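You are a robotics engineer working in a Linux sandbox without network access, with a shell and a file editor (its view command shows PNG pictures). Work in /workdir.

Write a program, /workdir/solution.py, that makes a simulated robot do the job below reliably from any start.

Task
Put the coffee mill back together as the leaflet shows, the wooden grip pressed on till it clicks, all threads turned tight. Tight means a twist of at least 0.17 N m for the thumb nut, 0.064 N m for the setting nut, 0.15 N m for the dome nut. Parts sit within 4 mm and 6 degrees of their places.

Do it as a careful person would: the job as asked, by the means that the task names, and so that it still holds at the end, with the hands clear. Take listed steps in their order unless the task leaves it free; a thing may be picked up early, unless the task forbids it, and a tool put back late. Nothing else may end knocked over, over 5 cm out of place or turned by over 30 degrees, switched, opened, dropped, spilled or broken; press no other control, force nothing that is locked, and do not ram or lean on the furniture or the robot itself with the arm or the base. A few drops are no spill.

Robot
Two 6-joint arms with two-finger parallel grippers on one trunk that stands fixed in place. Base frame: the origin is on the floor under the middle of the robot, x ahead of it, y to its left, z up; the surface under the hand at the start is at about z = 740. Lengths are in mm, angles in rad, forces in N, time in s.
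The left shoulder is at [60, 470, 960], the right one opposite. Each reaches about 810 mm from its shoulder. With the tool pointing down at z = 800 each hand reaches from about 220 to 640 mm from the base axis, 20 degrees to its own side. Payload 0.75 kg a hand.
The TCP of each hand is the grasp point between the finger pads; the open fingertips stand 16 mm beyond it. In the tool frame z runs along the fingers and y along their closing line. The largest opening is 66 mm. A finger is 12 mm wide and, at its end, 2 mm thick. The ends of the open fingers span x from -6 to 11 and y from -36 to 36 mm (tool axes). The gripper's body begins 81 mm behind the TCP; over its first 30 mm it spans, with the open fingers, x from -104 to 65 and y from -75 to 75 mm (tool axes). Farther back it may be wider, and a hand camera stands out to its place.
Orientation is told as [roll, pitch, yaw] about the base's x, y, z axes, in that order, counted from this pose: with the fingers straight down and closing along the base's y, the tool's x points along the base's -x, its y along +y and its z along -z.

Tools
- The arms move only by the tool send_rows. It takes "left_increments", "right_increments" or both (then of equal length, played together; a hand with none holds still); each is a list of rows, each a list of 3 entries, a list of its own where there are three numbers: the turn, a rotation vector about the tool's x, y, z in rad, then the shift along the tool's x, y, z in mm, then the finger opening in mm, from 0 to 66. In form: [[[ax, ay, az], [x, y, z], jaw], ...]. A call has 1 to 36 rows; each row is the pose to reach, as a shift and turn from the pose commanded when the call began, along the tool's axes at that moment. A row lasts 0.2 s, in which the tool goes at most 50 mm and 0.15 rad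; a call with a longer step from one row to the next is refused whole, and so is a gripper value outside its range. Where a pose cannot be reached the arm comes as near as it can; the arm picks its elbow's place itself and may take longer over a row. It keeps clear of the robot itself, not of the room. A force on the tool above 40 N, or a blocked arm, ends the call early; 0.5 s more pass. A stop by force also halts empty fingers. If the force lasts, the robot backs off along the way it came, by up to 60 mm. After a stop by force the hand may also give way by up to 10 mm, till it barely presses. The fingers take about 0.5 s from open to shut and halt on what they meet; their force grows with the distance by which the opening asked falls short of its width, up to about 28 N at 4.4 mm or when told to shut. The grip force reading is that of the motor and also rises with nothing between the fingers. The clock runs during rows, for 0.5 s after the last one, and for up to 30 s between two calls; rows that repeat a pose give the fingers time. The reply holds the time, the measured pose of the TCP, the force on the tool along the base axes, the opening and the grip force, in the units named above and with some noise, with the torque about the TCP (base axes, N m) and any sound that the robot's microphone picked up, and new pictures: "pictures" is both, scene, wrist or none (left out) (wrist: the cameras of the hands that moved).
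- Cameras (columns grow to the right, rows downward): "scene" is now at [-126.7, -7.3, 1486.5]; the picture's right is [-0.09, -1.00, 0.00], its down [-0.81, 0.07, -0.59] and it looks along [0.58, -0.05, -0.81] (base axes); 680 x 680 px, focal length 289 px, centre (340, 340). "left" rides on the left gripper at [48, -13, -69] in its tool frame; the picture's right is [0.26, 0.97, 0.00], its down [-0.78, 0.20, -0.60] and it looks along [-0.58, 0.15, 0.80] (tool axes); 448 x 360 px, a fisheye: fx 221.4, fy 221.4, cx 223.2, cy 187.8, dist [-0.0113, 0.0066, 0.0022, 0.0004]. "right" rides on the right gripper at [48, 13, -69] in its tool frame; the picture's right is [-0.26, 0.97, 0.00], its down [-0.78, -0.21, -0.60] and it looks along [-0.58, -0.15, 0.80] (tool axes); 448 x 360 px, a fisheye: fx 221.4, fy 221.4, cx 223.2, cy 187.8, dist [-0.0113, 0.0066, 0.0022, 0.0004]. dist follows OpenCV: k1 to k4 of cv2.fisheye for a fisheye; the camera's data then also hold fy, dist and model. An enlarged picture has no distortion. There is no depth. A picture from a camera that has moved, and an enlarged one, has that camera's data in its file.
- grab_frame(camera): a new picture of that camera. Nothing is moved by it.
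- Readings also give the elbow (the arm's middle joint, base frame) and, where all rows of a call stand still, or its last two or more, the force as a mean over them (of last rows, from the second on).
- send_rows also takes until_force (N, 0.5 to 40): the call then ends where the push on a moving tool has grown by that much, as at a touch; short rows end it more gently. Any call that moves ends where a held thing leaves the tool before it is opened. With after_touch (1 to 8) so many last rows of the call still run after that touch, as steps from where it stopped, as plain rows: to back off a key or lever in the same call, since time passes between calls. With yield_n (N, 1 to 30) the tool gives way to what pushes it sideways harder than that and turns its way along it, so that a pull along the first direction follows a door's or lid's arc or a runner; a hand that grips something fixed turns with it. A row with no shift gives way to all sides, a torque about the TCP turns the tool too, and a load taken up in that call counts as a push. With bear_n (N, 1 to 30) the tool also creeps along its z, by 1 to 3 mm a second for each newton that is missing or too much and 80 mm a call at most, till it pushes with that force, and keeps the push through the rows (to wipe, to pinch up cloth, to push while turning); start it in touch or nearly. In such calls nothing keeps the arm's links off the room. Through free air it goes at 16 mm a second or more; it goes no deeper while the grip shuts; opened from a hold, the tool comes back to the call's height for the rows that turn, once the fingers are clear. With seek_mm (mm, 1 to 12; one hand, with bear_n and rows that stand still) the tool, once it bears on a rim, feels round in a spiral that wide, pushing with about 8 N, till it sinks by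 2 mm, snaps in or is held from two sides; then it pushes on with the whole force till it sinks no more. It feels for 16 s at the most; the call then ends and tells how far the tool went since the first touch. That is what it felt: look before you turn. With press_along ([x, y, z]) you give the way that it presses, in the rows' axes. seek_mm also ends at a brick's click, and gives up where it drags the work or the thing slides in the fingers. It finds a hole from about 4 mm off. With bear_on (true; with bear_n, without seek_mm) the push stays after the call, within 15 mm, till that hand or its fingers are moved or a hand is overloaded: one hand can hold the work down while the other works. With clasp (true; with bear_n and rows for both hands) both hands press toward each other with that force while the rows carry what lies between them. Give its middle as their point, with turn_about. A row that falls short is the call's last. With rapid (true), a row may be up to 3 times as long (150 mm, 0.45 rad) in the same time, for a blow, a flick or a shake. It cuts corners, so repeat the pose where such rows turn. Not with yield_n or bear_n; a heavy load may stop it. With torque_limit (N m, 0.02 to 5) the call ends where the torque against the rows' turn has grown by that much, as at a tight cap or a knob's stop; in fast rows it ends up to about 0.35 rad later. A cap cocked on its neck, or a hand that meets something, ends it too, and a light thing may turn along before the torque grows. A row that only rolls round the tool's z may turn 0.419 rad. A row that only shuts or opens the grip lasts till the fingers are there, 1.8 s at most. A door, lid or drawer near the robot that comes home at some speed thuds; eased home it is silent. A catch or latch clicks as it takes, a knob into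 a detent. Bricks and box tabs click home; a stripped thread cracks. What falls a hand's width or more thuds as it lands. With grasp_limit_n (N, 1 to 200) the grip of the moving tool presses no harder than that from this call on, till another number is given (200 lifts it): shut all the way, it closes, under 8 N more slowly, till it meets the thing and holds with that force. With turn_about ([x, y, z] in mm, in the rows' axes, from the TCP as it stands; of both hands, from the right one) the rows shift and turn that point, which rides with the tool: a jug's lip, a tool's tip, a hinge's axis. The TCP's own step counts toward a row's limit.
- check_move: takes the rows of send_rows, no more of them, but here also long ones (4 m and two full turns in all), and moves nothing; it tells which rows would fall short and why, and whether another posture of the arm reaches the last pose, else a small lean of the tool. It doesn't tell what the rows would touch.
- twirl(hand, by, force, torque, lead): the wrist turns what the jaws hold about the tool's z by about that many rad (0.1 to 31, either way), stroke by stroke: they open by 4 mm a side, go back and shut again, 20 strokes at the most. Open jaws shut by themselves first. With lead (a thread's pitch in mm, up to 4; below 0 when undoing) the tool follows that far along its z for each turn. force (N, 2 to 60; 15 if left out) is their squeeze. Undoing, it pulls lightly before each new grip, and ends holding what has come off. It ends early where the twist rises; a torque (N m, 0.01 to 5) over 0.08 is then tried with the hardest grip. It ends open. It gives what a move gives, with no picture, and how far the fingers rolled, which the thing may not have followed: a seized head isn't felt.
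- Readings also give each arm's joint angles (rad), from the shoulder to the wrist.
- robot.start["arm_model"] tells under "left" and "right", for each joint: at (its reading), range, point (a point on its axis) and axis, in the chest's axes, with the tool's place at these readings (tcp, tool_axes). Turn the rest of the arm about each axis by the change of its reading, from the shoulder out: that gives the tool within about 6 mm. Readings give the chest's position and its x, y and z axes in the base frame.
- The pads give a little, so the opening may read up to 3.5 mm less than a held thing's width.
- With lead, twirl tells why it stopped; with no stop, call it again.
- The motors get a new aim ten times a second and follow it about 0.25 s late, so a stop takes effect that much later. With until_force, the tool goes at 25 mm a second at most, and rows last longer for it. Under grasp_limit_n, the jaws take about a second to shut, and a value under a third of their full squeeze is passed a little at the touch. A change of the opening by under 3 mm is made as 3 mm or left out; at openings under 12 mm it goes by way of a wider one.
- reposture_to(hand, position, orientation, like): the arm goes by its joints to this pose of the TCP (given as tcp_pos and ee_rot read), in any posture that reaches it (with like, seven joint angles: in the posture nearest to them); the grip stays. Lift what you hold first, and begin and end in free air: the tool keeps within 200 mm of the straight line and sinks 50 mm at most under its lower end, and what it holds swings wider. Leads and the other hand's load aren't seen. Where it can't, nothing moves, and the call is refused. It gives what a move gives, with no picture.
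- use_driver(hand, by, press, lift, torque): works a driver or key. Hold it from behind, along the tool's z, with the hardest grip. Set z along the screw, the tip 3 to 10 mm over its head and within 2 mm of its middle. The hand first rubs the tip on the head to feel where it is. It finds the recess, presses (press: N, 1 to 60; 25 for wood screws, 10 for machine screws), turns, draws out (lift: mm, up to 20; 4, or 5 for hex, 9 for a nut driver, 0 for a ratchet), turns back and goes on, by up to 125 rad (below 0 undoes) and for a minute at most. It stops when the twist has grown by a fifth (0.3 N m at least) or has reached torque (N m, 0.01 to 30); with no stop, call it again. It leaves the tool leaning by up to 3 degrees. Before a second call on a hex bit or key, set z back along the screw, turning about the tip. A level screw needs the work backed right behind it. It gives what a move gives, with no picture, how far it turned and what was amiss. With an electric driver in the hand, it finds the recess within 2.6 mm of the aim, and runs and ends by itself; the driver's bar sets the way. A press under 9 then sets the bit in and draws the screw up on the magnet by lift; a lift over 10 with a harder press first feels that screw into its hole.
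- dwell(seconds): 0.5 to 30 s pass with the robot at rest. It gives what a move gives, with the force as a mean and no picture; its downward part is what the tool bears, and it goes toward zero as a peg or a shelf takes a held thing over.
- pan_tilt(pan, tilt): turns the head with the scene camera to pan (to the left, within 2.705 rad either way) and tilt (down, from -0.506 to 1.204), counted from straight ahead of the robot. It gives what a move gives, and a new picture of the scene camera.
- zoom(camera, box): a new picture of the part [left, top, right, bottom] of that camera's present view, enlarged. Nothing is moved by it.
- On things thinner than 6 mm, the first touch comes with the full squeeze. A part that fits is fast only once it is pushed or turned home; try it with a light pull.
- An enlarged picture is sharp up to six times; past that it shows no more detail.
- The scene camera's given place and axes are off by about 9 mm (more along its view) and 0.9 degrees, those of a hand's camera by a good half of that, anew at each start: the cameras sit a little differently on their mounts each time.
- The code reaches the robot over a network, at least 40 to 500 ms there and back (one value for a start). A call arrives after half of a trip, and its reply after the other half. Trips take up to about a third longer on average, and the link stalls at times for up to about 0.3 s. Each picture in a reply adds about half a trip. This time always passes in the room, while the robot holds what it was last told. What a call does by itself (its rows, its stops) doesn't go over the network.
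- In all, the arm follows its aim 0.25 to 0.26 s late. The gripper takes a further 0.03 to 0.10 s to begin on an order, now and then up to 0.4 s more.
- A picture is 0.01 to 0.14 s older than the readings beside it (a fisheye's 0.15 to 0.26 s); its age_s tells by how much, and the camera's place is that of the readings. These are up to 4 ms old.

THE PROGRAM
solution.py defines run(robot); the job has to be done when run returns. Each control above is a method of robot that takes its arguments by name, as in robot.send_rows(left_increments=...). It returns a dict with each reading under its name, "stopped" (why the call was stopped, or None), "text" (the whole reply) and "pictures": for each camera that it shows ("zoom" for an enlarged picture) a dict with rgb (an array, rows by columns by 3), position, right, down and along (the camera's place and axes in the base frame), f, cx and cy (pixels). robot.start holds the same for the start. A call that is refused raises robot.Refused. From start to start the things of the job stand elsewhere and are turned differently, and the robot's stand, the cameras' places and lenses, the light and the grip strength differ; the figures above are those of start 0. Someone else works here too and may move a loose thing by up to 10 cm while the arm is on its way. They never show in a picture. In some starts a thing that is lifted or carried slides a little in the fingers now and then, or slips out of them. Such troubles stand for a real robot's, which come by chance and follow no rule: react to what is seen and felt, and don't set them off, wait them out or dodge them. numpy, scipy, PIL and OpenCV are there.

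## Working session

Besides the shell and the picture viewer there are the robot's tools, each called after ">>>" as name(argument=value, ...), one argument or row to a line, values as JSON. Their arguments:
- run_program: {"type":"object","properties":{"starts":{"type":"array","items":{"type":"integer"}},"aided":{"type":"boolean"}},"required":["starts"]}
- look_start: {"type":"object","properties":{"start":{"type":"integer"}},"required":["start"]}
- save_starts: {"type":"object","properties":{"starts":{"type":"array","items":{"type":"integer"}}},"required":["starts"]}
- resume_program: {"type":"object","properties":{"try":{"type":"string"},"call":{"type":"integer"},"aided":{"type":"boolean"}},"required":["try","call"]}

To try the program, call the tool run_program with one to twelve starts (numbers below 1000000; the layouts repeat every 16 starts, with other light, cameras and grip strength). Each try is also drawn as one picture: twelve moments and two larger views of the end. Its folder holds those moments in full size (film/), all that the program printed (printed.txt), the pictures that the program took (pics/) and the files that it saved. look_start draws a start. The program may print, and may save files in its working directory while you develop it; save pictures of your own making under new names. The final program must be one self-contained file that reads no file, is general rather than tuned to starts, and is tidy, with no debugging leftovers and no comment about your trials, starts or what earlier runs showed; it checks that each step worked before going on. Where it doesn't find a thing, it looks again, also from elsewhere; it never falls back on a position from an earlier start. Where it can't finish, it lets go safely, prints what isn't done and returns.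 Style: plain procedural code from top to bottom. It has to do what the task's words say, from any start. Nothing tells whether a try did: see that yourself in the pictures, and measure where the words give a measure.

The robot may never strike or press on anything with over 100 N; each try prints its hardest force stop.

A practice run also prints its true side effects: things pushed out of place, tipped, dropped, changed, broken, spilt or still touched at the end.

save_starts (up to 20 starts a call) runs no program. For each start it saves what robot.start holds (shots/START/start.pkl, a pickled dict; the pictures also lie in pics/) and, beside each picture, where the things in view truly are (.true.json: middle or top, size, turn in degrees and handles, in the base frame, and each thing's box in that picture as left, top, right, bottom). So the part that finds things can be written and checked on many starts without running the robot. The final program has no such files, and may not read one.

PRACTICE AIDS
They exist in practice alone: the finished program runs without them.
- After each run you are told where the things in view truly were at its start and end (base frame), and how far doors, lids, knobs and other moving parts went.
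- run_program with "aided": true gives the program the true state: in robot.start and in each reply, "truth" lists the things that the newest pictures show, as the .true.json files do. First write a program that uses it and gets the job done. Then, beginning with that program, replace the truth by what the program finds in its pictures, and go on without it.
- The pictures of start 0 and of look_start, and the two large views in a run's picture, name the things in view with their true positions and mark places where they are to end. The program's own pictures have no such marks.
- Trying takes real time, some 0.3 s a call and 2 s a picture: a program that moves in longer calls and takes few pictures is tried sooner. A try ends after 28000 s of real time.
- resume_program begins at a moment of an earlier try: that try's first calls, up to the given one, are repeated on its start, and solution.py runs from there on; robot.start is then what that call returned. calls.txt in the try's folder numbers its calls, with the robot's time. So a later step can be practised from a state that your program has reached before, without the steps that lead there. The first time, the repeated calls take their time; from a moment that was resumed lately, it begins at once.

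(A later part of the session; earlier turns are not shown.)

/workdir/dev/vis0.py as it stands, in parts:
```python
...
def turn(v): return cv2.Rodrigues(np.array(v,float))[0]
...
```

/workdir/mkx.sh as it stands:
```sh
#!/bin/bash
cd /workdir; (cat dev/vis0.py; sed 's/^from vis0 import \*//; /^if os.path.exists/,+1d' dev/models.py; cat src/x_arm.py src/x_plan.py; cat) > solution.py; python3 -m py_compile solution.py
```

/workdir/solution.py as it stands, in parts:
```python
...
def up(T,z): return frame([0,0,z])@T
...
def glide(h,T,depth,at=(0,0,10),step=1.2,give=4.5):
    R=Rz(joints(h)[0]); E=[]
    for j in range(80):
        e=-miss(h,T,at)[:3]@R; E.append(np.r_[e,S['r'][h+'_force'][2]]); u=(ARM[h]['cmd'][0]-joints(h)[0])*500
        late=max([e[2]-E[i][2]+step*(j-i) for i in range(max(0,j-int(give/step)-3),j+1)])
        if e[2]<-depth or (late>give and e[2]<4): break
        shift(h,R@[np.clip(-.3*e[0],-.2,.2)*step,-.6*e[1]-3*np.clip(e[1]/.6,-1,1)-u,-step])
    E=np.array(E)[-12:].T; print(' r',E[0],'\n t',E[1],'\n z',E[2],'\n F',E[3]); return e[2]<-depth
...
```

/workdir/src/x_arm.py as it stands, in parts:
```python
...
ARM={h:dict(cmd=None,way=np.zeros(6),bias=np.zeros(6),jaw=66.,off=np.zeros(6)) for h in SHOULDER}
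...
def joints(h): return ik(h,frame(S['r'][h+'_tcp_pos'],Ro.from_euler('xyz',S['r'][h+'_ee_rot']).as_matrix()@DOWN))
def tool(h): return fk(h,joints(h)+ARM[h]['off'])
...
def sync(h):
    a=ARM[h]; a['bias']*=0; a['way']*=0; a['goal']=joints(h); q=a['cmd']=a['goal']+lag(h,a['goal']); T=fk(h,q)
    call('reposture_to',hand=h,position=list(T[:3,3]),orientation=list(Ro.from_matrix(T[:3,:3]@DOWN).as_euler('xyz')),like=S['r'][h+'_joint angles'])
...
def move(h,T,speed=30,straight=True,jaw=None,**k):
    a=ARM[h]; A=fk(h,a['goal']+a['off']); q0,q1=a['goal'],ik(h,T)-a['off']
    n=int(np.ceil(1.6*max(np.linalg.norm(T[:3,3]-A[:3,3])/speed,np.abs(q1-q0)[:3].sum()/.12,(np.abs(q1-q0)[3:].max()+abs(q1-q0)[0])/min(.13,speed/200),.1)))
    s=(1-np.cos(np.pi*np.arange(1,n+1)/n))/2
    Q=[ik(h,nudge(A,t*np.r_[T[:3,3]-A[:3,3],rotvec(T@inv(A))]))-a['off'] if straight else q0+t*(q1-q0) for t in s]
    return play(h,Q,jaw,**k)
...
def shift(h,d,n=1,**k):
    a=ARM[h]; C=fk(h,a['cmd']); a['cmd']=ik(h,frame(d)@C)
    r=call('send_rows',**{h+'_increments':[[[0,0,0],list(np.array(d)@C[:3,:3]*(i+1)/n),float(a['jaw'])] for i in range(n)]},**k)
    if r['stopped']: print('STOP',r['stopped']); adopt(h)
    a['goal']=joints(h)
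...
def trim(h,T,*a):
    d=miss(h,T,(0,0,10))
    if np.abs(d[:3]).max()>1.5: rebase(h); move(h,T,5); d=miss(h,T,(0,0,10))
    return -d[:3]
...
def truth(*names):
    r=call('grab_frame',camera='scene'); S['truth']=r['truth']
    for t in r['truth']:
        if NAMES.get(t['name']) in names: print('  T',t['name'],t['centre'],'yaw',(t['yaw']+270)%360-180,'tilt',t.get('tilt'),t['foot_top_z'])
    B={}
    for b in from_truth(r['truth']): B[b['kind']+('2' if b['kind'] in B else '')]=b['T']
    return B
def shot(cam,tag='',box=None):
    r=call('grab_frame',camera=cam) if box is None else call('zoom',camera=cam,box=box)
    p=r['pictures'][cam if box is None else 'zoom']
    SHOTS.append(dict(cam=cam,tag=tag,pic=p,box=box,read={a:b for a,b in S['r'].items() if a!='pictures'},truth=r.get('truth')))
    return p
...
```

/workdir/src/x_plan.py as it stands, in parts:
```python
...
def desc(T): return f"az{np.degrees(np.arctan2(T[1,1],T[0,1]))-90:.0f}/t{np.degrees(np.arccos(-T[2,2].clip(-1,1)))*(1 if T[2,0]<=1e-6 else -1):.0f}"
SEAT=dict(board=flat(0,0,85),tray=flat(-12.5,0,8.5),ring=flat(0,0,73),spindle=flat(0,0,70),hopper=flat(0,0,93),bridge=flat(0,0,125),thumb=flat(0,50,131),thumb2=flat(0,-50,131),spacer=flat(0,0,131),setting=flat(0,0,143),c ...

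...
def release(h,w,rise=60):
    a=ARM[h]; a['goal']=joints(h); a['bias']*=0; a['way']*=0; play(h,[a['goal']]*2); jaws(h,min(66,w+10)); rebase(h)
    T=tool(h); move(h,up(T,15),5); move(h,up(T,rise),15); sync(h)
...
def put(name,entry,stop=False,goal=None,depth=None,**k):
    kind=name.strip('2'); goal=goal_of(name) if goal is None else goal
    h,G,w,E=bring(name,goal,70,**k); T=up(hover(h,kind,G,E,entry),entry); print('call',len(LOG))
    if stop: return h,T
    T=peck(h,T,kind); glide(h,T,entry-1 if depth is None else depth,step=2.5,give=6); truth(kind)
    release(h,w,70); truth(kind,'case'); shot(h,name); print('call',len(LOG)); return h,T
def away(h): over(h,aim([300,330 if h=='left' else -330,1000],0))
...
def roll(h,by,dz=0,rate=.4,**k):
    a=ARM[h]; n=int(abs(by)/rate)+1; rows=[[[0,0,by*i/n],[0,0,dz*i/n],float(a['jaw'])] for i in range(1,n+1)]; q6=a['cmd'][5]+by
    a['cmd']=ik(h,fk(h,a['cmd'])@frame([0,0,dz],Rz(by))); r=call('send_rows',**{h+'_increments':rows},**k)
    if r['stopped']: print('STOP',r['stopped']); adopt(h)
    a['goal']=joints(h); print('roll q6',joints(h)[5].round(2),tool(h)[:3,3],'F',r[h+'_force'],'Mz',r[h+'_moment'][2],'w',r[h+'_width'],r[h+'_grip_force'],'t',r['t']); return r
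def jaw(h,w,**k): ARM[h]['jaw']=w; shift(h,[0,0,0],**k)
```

>>> resume_program(
  try="030_start9",
  call=394,
  aided=true,
)

```text
start 9: the program ran to its end; ended at 744 s after 101 calls; force stops 0; side effects: none; picture: runs/033_start9/film.png
truly, at the start (base frame, mm): mill case middle [648.0, -47.0, 812.0], turned -96.0 degrees; grounds tray middle [482.0, 36.0, 757.0], turned -108.0 degrees; top board middle [643.0, 123.0, 754.0], turned -80.0 degrees; burr ring middle [573.0, -170.0, 752.0], turned -111.0 degrees; burr spindle middle [566.0, -247.0, 797.0], turned -126.0 degrees; red hopper middle [679.0, -197.0, 756.0], turned -91.0 degrees; iron bridge middle [411.0, -118.0, 753.0], turned -78.0 degrees; white spacer middle [441.0, 122.0, 746.0], turned -88.0 degrees; mill crank middle [358.0, -128.0, 761.0], turned -78.0 degrees; brass collar middle [517.0, -272.0, 744.0], turned -97.0 degrees; thumb nut middle [371.0, 39.0, 746.0], turned -59.0 degrees; thumb nut middle [438.0, 173.0, 746.0], turned -93.0 degrees; setting nut middle [540.0, 234.0, 745.0], turned -55.0 degrees; dome nut middle [446.0, -229.0, 749.0], turned -98.0 degrees; wooden grip middle [543.0, -333.0, 759.0], turned -68.0 degrees; red wound bobbin middle [390.0, -810.0, 746.0], turned -90.0 degrees
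truly, at the end (base frame, mm): mill case middle [273.0, 3.0, 812.0], turned -1.0 degrees; grounds tray middle [353.0, 118.0, 757.0], turned -141.0 degrees; top board middle [272.0, 4.0, 829.0], turned 179.0 degrees; burr ring middle [271.0, 3.0, 829.0], turned 14.0 degrees; burr spindle middle [274.0, 1.0, 867.0], turned 84.0 degrees; red hopper middle [269.0, 5.0, 849.0], turned 15.0 degrees; iron bridge middle [274.0, 2.0, 868.0], turned 179.0 degrees; mill crank middle [358.0, -128.0, 761.0], turned -78.0 degrees; brass collar middle [517.0, -272.0, 744.0], turned -97.0 degrees; thumb nut middle [365.0, 39.0, 746.0], turned -34.0 degrees; thumb nut middle [323.0, 2.0, 877.0], turned -179.0 degrees; setting nut middle [274.0, 2.0, 895.0], turned 149.0 degrees; dome nut middle [446.0, -229.0, 749.0], turned -98.0 degrees; wooden grip middle [543.0, -333.0, 759.0], turned -68.0 degrees; bridge rest middle [385.0, -123.0, 745.0], turned -78.0 degrees; board rest middle [643.0, 122.0, 745.0], turned -80.0 degrees
/t0
at [ 0.3 -0.7  2.2] w 14.1
  T white spacer [276.0, 5.0, 963.0] yaw -89.0 tilt 0 [957.0, 969.0]
held off [-1.1  0.5  0. ]
call 20
 r [-0.5 -0.5 -0.1 -0.2 -0.1 -0. ] 
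 t [ 0.2  0.2  0.1 -0.7 -0.7 -0.5] 
 z [ 2.3  1.5  1.3 -0.6 -2.5 -3.9] 
 F [0.7 1.3 2.4 2.  0.7 2.1]
 r [-0.   0.1  0.2 -0.7] 
 t [-0.5 -0.5 -0.5 -0.5] 
 z [ -3.9  -4.9  -6.7 -10.7] 
 F [2.1 2.5 2.1 1.5]
  T white spacer [273.0, 5.0, 917.0] yaw -89.0 tilt 0 [911.0, 923.0]
  T mill case [272.0, 4.0, 812.0] yaw 89.0 tilt 0 [740.0, 884.0]
  T white spacer [273.0, 4.0, 877.0] yaw -89.0 tilt 1 [871.0, 884.0]
call 37
== setting left 25 az-37/t0 az-58/t0
at [-1.5  0.8 -1.4] w 30.8
  T setting nut [276.0, 6.0, 961.0] yaw 14.0 tilt 0 [956.0, 966.0]
held off [-1.2  1.   0. ]
call 52
 r [ 1.   1.2  1.5  1.5  1.8  1.   0.2 -0.1] 
 t [-1.3 -1.3 -1.4 -1.2 -0.9 -1.  -0.9 -1.1] 
 z [ 9.1  6.5  5.4  4.8  3.6  0.6 -2.5 -3.9] 
 F [1.4 1.  1.6 0.7 1.1 1.2 1.  1.2]
 r [ 0.3  0.3  0.7  0.  -0.4  0.2 -0.4 -0.4  0.   0.4  0.9  1. ] 
 t [-0.9 -0.6 -0.6 -0.3 -0.  -0.2 -0.1 -0.2  0.2  0.1 -0.  -0. ] 
 z [-17.8 -18.9 -21.2 -23.6 -25.8 -28.3 -30.5 -32.3 -34.5 -34.6 -34.4 -34.5] 
 F [ 0.8  1.3  2.   1.3  1.6  0.7  0.9  0.9  3.9  6.8  9.4 11. ]
  T burr spindle [274.0, 4.0, 866.0] yaw -4.0 tilt 0 [810.0, 923.0]
  T setting nut [274.0, 4.0, 896.0] yaw 13.0 tilt 0 [891.0, 901.0]
call 81
  T setting nut [274.0, 4.0, 896.0] yaw 12.0 tilt 0 [891.0, 901.0]
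roll q6 -2.48 [272.8   4.3 907. ] F [-0.9, 1.0, -1.9] Mz -0.08 w 40.7 0.0 t 720.4
roll q6 2.52 [273.7   3.8 906.9] F [0.6, -1.8, 1.1] Mz 0.09 w 30.8 32.9 t 724.8
  T mill case [272.0, 4.0, 812.0] yaw 89.0 tilt 0 [740.0, 884.0]
  T burr spindle [274.0, 3.0, 867.0] yaw 114.0 tilt 2 [810.0, 924.0]
  T setting nut [274.0, 3.0, 896.0] yaw 84.0 tilt 2 [891.0, 902.0]
roll q6 -2.47 [273.2   3.7 908.1] F [-2.8, 4.4, -1.1] Mz -0.05 w 39.9 0.0 t 729.5
roll q6 2.52 [275.2   2.7 907.9] F [1.7, -5.1, 5.0] Mz 0.07 w 30.8 32.9 t 733.7
  T mill case [272.0, 3.0, 812.0] yaw 89.0 tilt 0 [740.0, 884.0]
  T burr spindle [274.0, 2.0, 867.0] yaw -39.0 tilt 2 [810.0, 924.0]
  T setting nut [273.0, 2.0, 896.0] yaw 166.0 tilt 2 [890.0, 902.0]
roll q6 -2.48 [274.3   2.8 907.4] F [0.0, 0.5, 0.7] Mz -0.06 w 39.5 0.1 t 738.5
roll q6 2.52 [273.8   2.8 907.2] F [-0.2, 1.1, 0.3] Mz 0.06 w 33.1 33.0 t 742.8
  T mill case [273.0, 3.0, 812.0] yaw 89.0 tilt 0 [740.0, 884.0]
  T burr spindle [274.0, 1.0, 867.0] yaw 174.0 tilt 1 [810.0, 924.0]
  T setting nut [274.0, 2.0, 895.0] yaw -121.0 tilt 1 [890.0, 901.0]
```

```bash
cd /workdir
python3 -c "
import pickle
s=pickle.load(open('shots/0/start.pkl','rb'))
print([(j['range']) for j in s['arm_model']['right']['joints']] if 'joints' in s['arm_model']['right'] else s['arm_model']['right'])"
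./mkx.sh <<'E'
def yaws(*k):
    B=truth(); print('   ',[(n,B[n][:3,3],int(np.degrees(np.arctan2(B[n][1,0],B[n][0,0])))) for n in k if n in B]); return B
def main():
    h='left'; ARM[h]['jaw']=40; B=yaws('setting','spindle')
    for i in range(9):
        roll(h,-2.5-joints(h)[5]); T=tool(h); T[:3,3]=B['setting'][:3,3]+[0,0,15]; T[:2,3]=B['bridge'][:2,3]; T[:3,:3]=turn(np.cross(T[:3,2],[0,0,-1]))@T[:3,:3]; sync(h); move(h,T); trim(h,T)
        jaw(h,0); shift(h,[0,0,-16],2); r=roll(h,5.03,1,torque_limit=.2); shift(h,[0,0,16],2); jaw(h,40); B=yaws('setting','spindle','case')
    shot(h,'tw',[130,70,320,260])
E
```

```text
{'at': [0.87511, 0.10821, 0.0, 1.46276, -0.00192, 1.59157, 0.87232], 'range': [[-3.05433, 3.05433], [-1.81514, 1.22173], [0.0, 0.0], [0.03491, 3.10669], [-3.05433, 3.05433], [-1.8326, 2.19911], [-3.05433, 3.05433]], 'point': [[60.0, -470.0, -48.0], [60.0, -470.0, 0.0], [60.0, -470.0, 0.0], [118.7, -399.7, 291.8], [246.9, -246.2, 291.8], [311.0, -169.4, 291.8], [309.7, -171.2, 187.1]], 'axis': [[0.0, 0.0, 1.0], [-0.7676, 0.6409, 0.0], [0.0, 0.0, 0.0], [-0.7676, 0.6409, 0.0], [0.6409, 0.7676, -0.0001], [-0.7676, 0.6409, -0.0018], [-0.0119, -0.0172, -0.9998]], 'slides': [False, False, False, False, False, False, False], 'tcp': [308.7, -172.8, 92.1], 'tool_axes': [[-0.9999, -0.0019, 0.0112], [-0.0021, 0.9999, -0.0171], [-0.0111, -0.0172, -0.9998]]}
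```

>>> resume_program(
  try="033_start9",
  call=493,
  aided=true,
)

```text
start 9: the program ran to its end; ended at 871 s after 88 calls; force stops 0; side effects: none; picture: runs/034_start9/film.png
truly, at the start (base frame, mm): mill case middle [648.0, -47.0, 812.0], turned -96.0 degrees; grounds tray middle [482.0, 36.0, 757.0], turned -108.0 degrees; top board middle [643.0, 123.0, 754.0], turned -80.0 degrees; burr ring middle [573.0, -170.0, 752.0], turned -111.0 degrees; burr spindle middle [566.0, -247.0, 797.0], turned -126.0 degrees; red hopper middle [679.0, -197.0, 756.0], turned -91.0 degrees; iron bridge middle [411.0, -118.0, 753.0], turned -78.0 degrees; white spacer middle [441.0, 122.0, 746.0], turned -88.0 degrees; mill crank middle [358.0, -128.0, 761.0], turned -78.0 degrees; brass collar middle [517.0, -272.0, 744.0], turned -97.0 degrees; thumb nut middle [371.0, 39.0, 746.0], turned -59.0 degrees; thumb nut middle [438.0, 173.0, 746.0], turned -93.0 degrees; setting nut middle [540.0, 234.0, 745.0], turned -55.0 degrees; dome nut middle [446.0, -229.0, 749.0], turned -98.0 degrees; wooden grip middle [543.0, -333.0, 759.0], turned -68.0 degrees; red wound bobbin middle [390.0, -810.0, 746.0], turned -90.0 degrees
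truly, at the end (base frame, mm): mill case middle [272.0, 9.0, 812.0], turned -3.0 degrees; grounds tray middle [353.0, 118.0, 757.0], turned -141.0 degrees; top board middle [271.0, 9.0, 829.0], turned 177.0 degrees; burr ring middle [272.0, 9.0, 825.0], turned 9.0 degrees; burr spindle middle [272.0, 10.0, 867.0], turned 84.0 degrees; red hopper middle [272.0, 9.0, 850.0], turned 11.0 degrees; iron bridge middle [273.0, 9.0, 869.0], turned 176.0 degrees; white spacer middle [273.0, 10.0, 878.0], turned 175.0 degrees; mill crank middle [358.0, -128.0, 761.0], turned -78.0 degrees; brass collar middle [517.0, -272.0, 744.0], turned -97.0 degrees; thumb nut middle [365.0, 39.0, 746.0], turned -34.0 degrees; thumb nut middle [322.0, 6.0, 877.0], turned 179.0 degrees; setting nut middle [272.0, 10.0, 889.0], turned 106.0 degrees; dome nut middle [446.0, -229.0, 749.0], turned -98.0 degrees; wooden grip middle [543.0, -333.0, 759.0], turned -68.0 degrees; bridge rest middle [385.0, -123.0, 745.0], turned -78.0 degrees
ng', array([273.,   4., 889.]), -55), ('spindle', array([273.,   4., 810.]), 171), ('case', array([273.,   3., 740.]), 89)]
roll q6 -2.48 [275.    2.3 908.1] F [-1.4, 2.5, 0.1] Mz -0.03 w 40.7 0.1 t 761.9
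roll q6 2.53 [276.5   0.1 901.9] F [0.1, 0.6, 7.2] Mz 0.07 w 30.8 33.3 t 769.1
    [('setting', array([272.,   6., 888.]), 31), ('spindle', array([272.,   6., 810.]), 174), ('case', array([273.,   4., 740.]), 89)]
roll q6 -2.48 [274.9   3.1 906.3] F [-0.8, 1.1, 0.0] Mz -0.06 w 40.7 0.3 t 774.8
roll q6 2.54 [274.8   2.5 898.6] F [0.9, 0.0, 6.1] Mz 0.04 w 30.8 33.2 t 784.1
    [('setting', array([271.,   8., 887.]), 122), ('spindle', array([271.,   9., 810.]), -175), ('case', array([271.,   7., 740.]), 88)]
roll q6 -2.49 [272.9   5.  904. ] F [1.5, -1.6, 0.0] Mz -0.07 w 40.7 0.1 t 789.5
roll q6 2.53 [271.8   5.7 900.1] F [-1.4, 2.7, 9.5] Mz 0.05 w 33.1 33.2 t 798.0
    [('setting', array([270.,   8., 886.]), -163), ('spindle', array([270.,   8., 810.]), -175), ('case', array([272.,   7., 740.]), 88)]
roll q6 -2.48 [270.6   7.7 904.5] F [1.3, -2.4, -0.5] Mz -0.06 w 39.9 0.1 t 804.0
roll q6 2.54 [274.2   4.2 898.5] F [-1.2, 2.1, 8.5] Mz 0.05 w 30.8 33.1 t 811.6
    [('setting', array([271.,   8., 885.]), -100), ('spindle', array([271.,   8., 810.]), 175), ('case', array([271.,   7., 740.]), 88)]
roll q6 -2.48 [272.4   6.4 902. ] F [2.1, -2.5, 0.6] Mz -0.02 w 40.7 0.1 t 817.5
roll q6 2.53 [273.    5.1 896.8] F [-2.9, 5.5, 7.0] Mz 0.04 w 32.7 33.0 t 824.8
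    [('setting', array([272.,   8., 884.]), -26), ('spindle', array([272.,   8., 810.]), 168), ('case', array([271.,   7., 740.]), 88)]
roll q6 -2.49 [272.2   7.6 901.4] F [-2.5, 5.5, -0.8] Mz -0.09 w 39.9 0.0 t 830.2
roll q6 2.53 [275.    4.4 895.5] F [0.1, 0.6, 9.3] Mz 0.11 w 30.8 32.7 t 839.5
    [('setting', array([271.,   9., 884.]), 35), ('spindle', array([271.,   9., 810.]), 12), ('case', array([271.,   8., 740.]), 88)]
roll q6 -2.48 [272.    8.7 898.6] F [-1.2, 4.6, -0.8] Mz -0.07 w 40.7 0.0 t 845.0
roll q6 2.53 [276.2   5.  896.6] F [-1.5, 3.0, 7.8] Mz 0.1 w 30.8 32.8 t 853.5
    [('setting', array([272.,  11., 884.]), 122), ('spindle', array([272.,  11., 810.]), 99), ('case', array([272.,   9., 740.]), 87)]
roll q6 -2.48 [273.7   8.8 899.5] F [-1.0, 3.2, 0.4] Mz -0.03 w 40.7 0.0 t 859.3
roll q6 2.53 [273.6   7.4 897. ] F [-1.3, 2.0, 9.5] Mz 0.11 w 33.1 32.8 t 868.2
    [('setting', array([272.,  10., 884.]), -164), ('spindle', array([272.,  10., 810.]), 174), ('case', array([272.,   9., 740.]), 87)]
```

```bash
cd /workdir
cat >> src/x_plan.py <<'E'
def yaws(*k):
    B=truth(); print('   ',[(n,list(B[n][:3,3].round().astype(int).tolist()),int(np.degrees(np.arctan2(B[n][1,0],B[n][0,0])))) for n in k if n in B]); return B
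def centre(h,P):
    T=tool(h); T[:3,3]=P; T[:3,:3]=turn(np.cross(T[:3,2],[0,0,-1]))@T[:3,:3]; sync(h); move(h,T); trim(h,T)
E
./mkx.sh <<'E'
def main():
    h='left'; ARM[h]['jaw']=40; B=yaws('setting','spindle')
    roll(h,-2.5-joints(h)[5]); centre(h,B['setting'][:3,3]+[0,0,13]); jaw(h,0)
    for i in range(4): shift(h,[0,0,-11],2); roll(h,.3,rate=.1); roll(h,.3,rate=.1); yaws('setting','spindle','case')
    shift(h,[0,0,40],4); release(h,33,70); away(h); print('call',len(LOG))
    put('crank',29,hands=['right']); put('collar',15,hands=['right'])
    h,T=put('dome',7,stop=True,upright=True,hands=['right']); move(h,up(T,9),4,relax=False); glide(h,T,10); truth('dome','crank','collar','spindle'); print('call',len(LOG)); shot(h,'on',[130,70,320,260])
E
sed -i 's/setting=flat(0,0,143),crank=flat(0,0,153,-np.pi\/4),collar=flat(0,0,167),dome=flat(0,0,175),grip=flat(-56.6,-56.6,158)/setting=flat(0,0,144),crank=flat(0,0,154,-np.pi\/4),collar=flat(0,0,168),dome=flat(0,0,176),grip=flat(-56.6,-56.6,159)/' solution.py src/x_plan.py; tail -3 runs/034_start9/calls.txt
```

```text
579 870.5 s send_rows
580 870.6 s grab_frame
581 870.8 s zoom
```

>>> resume_program(
  try="034_start9",
  call=579,
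  aided=true,
)

```text
start 9: the program ran to its end; ended at 1056 s after 138 calls; force stops 0; side effects: mill dome is still touched; mill dome does not stay where it was left; picture: runs/035_start9/film.png
truly, at the start (base frame, mm): mill case middle [648.0, -47.0, 812.0], turned -96.0 degrees; grounds tray middle [482.0, 36.0, 757.0], turned -108.0 degrees; top board middle [643.0, 123.0, 754.0], turned -80.0 degrees; burr ring middle [573.0, -170.0, 752.0], turned -111.0 degrees; burr spindle middle [566.0, -247.0, 797.0], turned -126.0 degrees; red hopper middle [679.0, -197.0, 756.0], turned -91.0 degrees; iron bridge middle [411.0, -118.0, 753.0], turned -78.0 degrees; white spacer middle [441.0, 122.0, 746.0], turned -88.0 degrees; mill crank middle [358.0, -128.0, 761.0], turned -78.0 degrees; brass collar middle [517.0, -272.0, 744.0], turned -97.0 degrees; thumb nut middle [371.0, 39.0, 746.0], turned -59.0 degrees; thumb nut middle [438.0, 173.0, 746.0], turned -93.0 degrees; setting nut middle [540.0, 234.0, 745.0], turned -55.0 degrees; dome nut middle [446.0, -229.0, 749.0], turned -98.0 degrees; wooden grip middle [543.0, -333.0, 759.0], turned -68.0 degrees; red wound bobbin middle [390.0, -810.0, 746.0], turned -90.0 degrees
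truly, at the end (base frame, mm): mill case middle [271.0, 13.0, 812.0], turned -33.0 degrees; grounds tray middle [353.0, 118.0, 757.0], turned -141.0 degrees; top board middle [271.0, 13.0, 829.0], turned 147.0 degrees; burr ring middle [271.0, 15.0, 825.0], turned -21.0 degrees; burr spindle middle [271.0, 14.0, 867.0], turned -53.0 degrees; red hopper middle [271.0, 13.0, 850.0], turned -19.0 degrees; iron bridge middle [271.0, 13.0, 869.0], turned 146.0 degrees; mill crank middle [278.0, -25.0, 903.0], turned -79.0 degrees; brass collar middle [271.0, 14.0, 913.0], turned -47.0 degrees; thumb nut middle [372.0, 36.0, 746.0], turned -25.0 degrees; thumb nut middle [313.0, -14.0, 877.0], turned 149.0 degrees; setting nut middle [271.0, 14.0, 889.0], turned -37.0 degrees; dome nut middle [270.0, 15.0, 935.0], turned -48.0 degrees; bridge rest middle [385.0, -123.0, 745.0], turned -78.0 degrees; blue xylophone bar middle [445.0, 440.0, 745.0], turned -92.0 degrees; red xylophone bar middle [501.0, 440.0, 745.0], turned -87.0 degrees
272, 9, 740], 87)]
roll q6 -0.44 [277.7   3.1 881. ] F [-2.2, 4.7, 17.9] Mz 1.19 w 27.7 33.3 t 891.9
roll q6 -0.13 [276.9   0.5 880.8] F [-0.6, -2.4, 19.1] Mz 1.14 w 27.7 33.3 t 893.1
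    [('setting', [275, 2, 884], 52), ('spindle', [275, 2, 810], 37), ('case', [275, 2, 740], 63)]
call 31
== crank right 78 az-258/t24 az-258/t24
at [2.2 1.4 1.3] w 11.0
  T mill crank [280.0, -26.0, 965.0] yaw 12.0 tilt 0 [954.0, 976.0]
held off [0.4 2.  0. ]
call 46
 r [-0.9 -0.5 -0.3 -0.5 -0.5 -0.5 -0.3  0.2  0.6  1.1  1.2 -0.1] 
 t [-0.   0.2  0.2  0.2  0.   0.   0.  -0.1 -0.1 -0.2 -0.  -0. ] 
 z [ 8.7  7.5  6.2  4.3  3.2  2.1  1.8 -0.4 -0.7 -1.2 -1.3 -4.8] 
 F [1.2 1.  1.  0.8 1.  0.9 2.  2.1 1.8 3.3 5.5 1.2]
 r [-0.1 -0.3  0.2  0.9  0.7 -0.3 -1.  -0.8 -0.   0.7  0.4] 
 t [-0.  -0.4 -0.6 -0.2 -0.  -0.3 -0.2 -0.1 -0.2 -0.3 -0.2] 
 z [ -4.8  -6.9 -10.7 -11.4 -13.9 -16.9 -19.4 -24.6 -26.1 -27.8 -29.9] 
 F [1.2 0.7 0.9 2.8 1.3 1.7 2.  1.2 0.8 1.3 1.8]
  T mill crank [279.0, -24.0, 905.0] yaw 12.0 tilt 0 [894.0, 916.0]
  T mill case [271.0, 13.0, 812.0] yaw 57.0 tilt 0 [740.0, 884.0]
  T mill crank [279.0, -25.0, 903.0] yaw 11.0 tilt 5 [888.0, 918.0]
call 76
== collar right 31 az23/t0 az72/t0
at [ 1.2  0.1 -0.2] w 16.3
  T brass collar [271.0, 14.0, 962.0] yaw 42.0 tilt 1 [958.0, 966.0]
held off [2.  0.1 0. ]
call 91
 r [-1.  -1.  -2.6 -2.6 -2.4 -1.7 -0.3 -0.2] 
 t [0.7 0.8 0.9 0.9 0.7 0.6 0.3 0.2] 
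 z [ 6.6  4.5  1.4  1.3 -1.3 -1.9 -2.  -3.5] 
 F [ 1.5  1.2  0.8 -0.1 -2.1 -0.4  0.9  1.2]
 r [-0.2  0.7  1.7  0.9  0.3 -0.2] 
 t [ 0.2  0.4  0.1 -0.   0.1 -0. ] 
 z [ -3.5  -4.4  -5.5 -10.4 -12.9 -15.5] 
 F [1.2 1.8 1.4 1.4 1.2 1.4]
  T brass collar [271.0, 14.0, 915.0] yaw 43.0 tilt 1 [911.0, 919.0]
  T mill case [271.0, 13.0, 812.0] yaw 57.0 tilt 0 [740.0, 884.0]
  T brass collar [271.0, 14.0, 913.0] yaw 43.0 tilt 5 [908.0, 918.0]
call 112
== dome right 32 az14/t0 az64/t0
at [ 0.7  0.1 -0.5] w 22.0
  T dome nut [271.0, 12.0, 965.0] yaw 42.0 tilt 0 [956.0, 975.0]
held off [1.2 1.1 0. ]
call 126
 r [ 0.5  0.3 -0.3 -0.3 -0.4 -0.1  0.   0.4  0.4  0.9] 
 t [-0.1  0.   0.1  0.2  0.   0.1 -0.   0.   0.   0. ] 
 z [ 5.9  4.1  2.1  1.4  0.1 -0.1 -0.3 -0.7 -1.1 -1.4] 
 F [1.8 1.2 1.8 1.2 0.6 1.  1.4 1.2 1.8 1.7]
  T burr spindle [271.0, 14.0, 867.0] yaw 37.0 tilt 0 [810.0, 923.0]
  T mill crank [278.0, -25.0, 903.0] yaw 11.0 tilt 5 [888.0, 918.0]
  T brass collar [271.0, 14.0, 913.0] yaw 43.0 tilt 5 [908.0, 918.0]
  T dome nut [271.0, 15.0, 935.0] yaw 42.0 tilt 1 [925.0, 945.0]
call 137
```

```bash
cd /workdir && ls && ls src dev runs && cat mkx.sh
```

```text
__pycache__
dev
mkx.sh
pics
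runs
shots
solution.py
src
start0
dev:
ba.py
base0.py
cal.pkl
dims.json
err.py
err2.py
fine.py
fine2.py
fine3.py
fine4.py
fit1.py
fit2.py
fit3.py
fit3b.py
fit3c.py
fit4.py
fit5.py
handfit.py
kin.py
lagfit.py
lagfit2.py
lagshow.py
lay.py
layouts.pkl
models.py
mounts.pkl
plantest.py
plantest2.py
plot.py
sh.py
tile.py
vis0.py
world.pkl

runs:
002_start9
003_start9
004_start9
005_start9
006_start9
007_start0
007_start1
007_start10
007_start13
007_start2
007_start3
007_start4
007_start6
008_start9
009_start9
010_start9
011_start9
012_start0
012_start1
012_start2
012_start3
012_start4
012_start9
013_start9
014_start9
015_start9
016_start9
017_start9
018_start9
019_start9
020_start9
021_start9
022_start9
023_start9
024_start9
025_start9
026_start9
027_start9
028_start9
029_start9
030_start9
031_start9
032_start9
033_start9
034_start9
035_start9

src:
x_arm.py
x_plan.py
#!/bin/bash
cd /workdir; (cat dev/vis0.py; sed 's/^from vis0 import \*//; /^if os.path.exists/,+1d' dev/models.py; cat src/x_arm.py src/x_plan.py; cat) > solution.py; python3 -m py_compile solution.py
```

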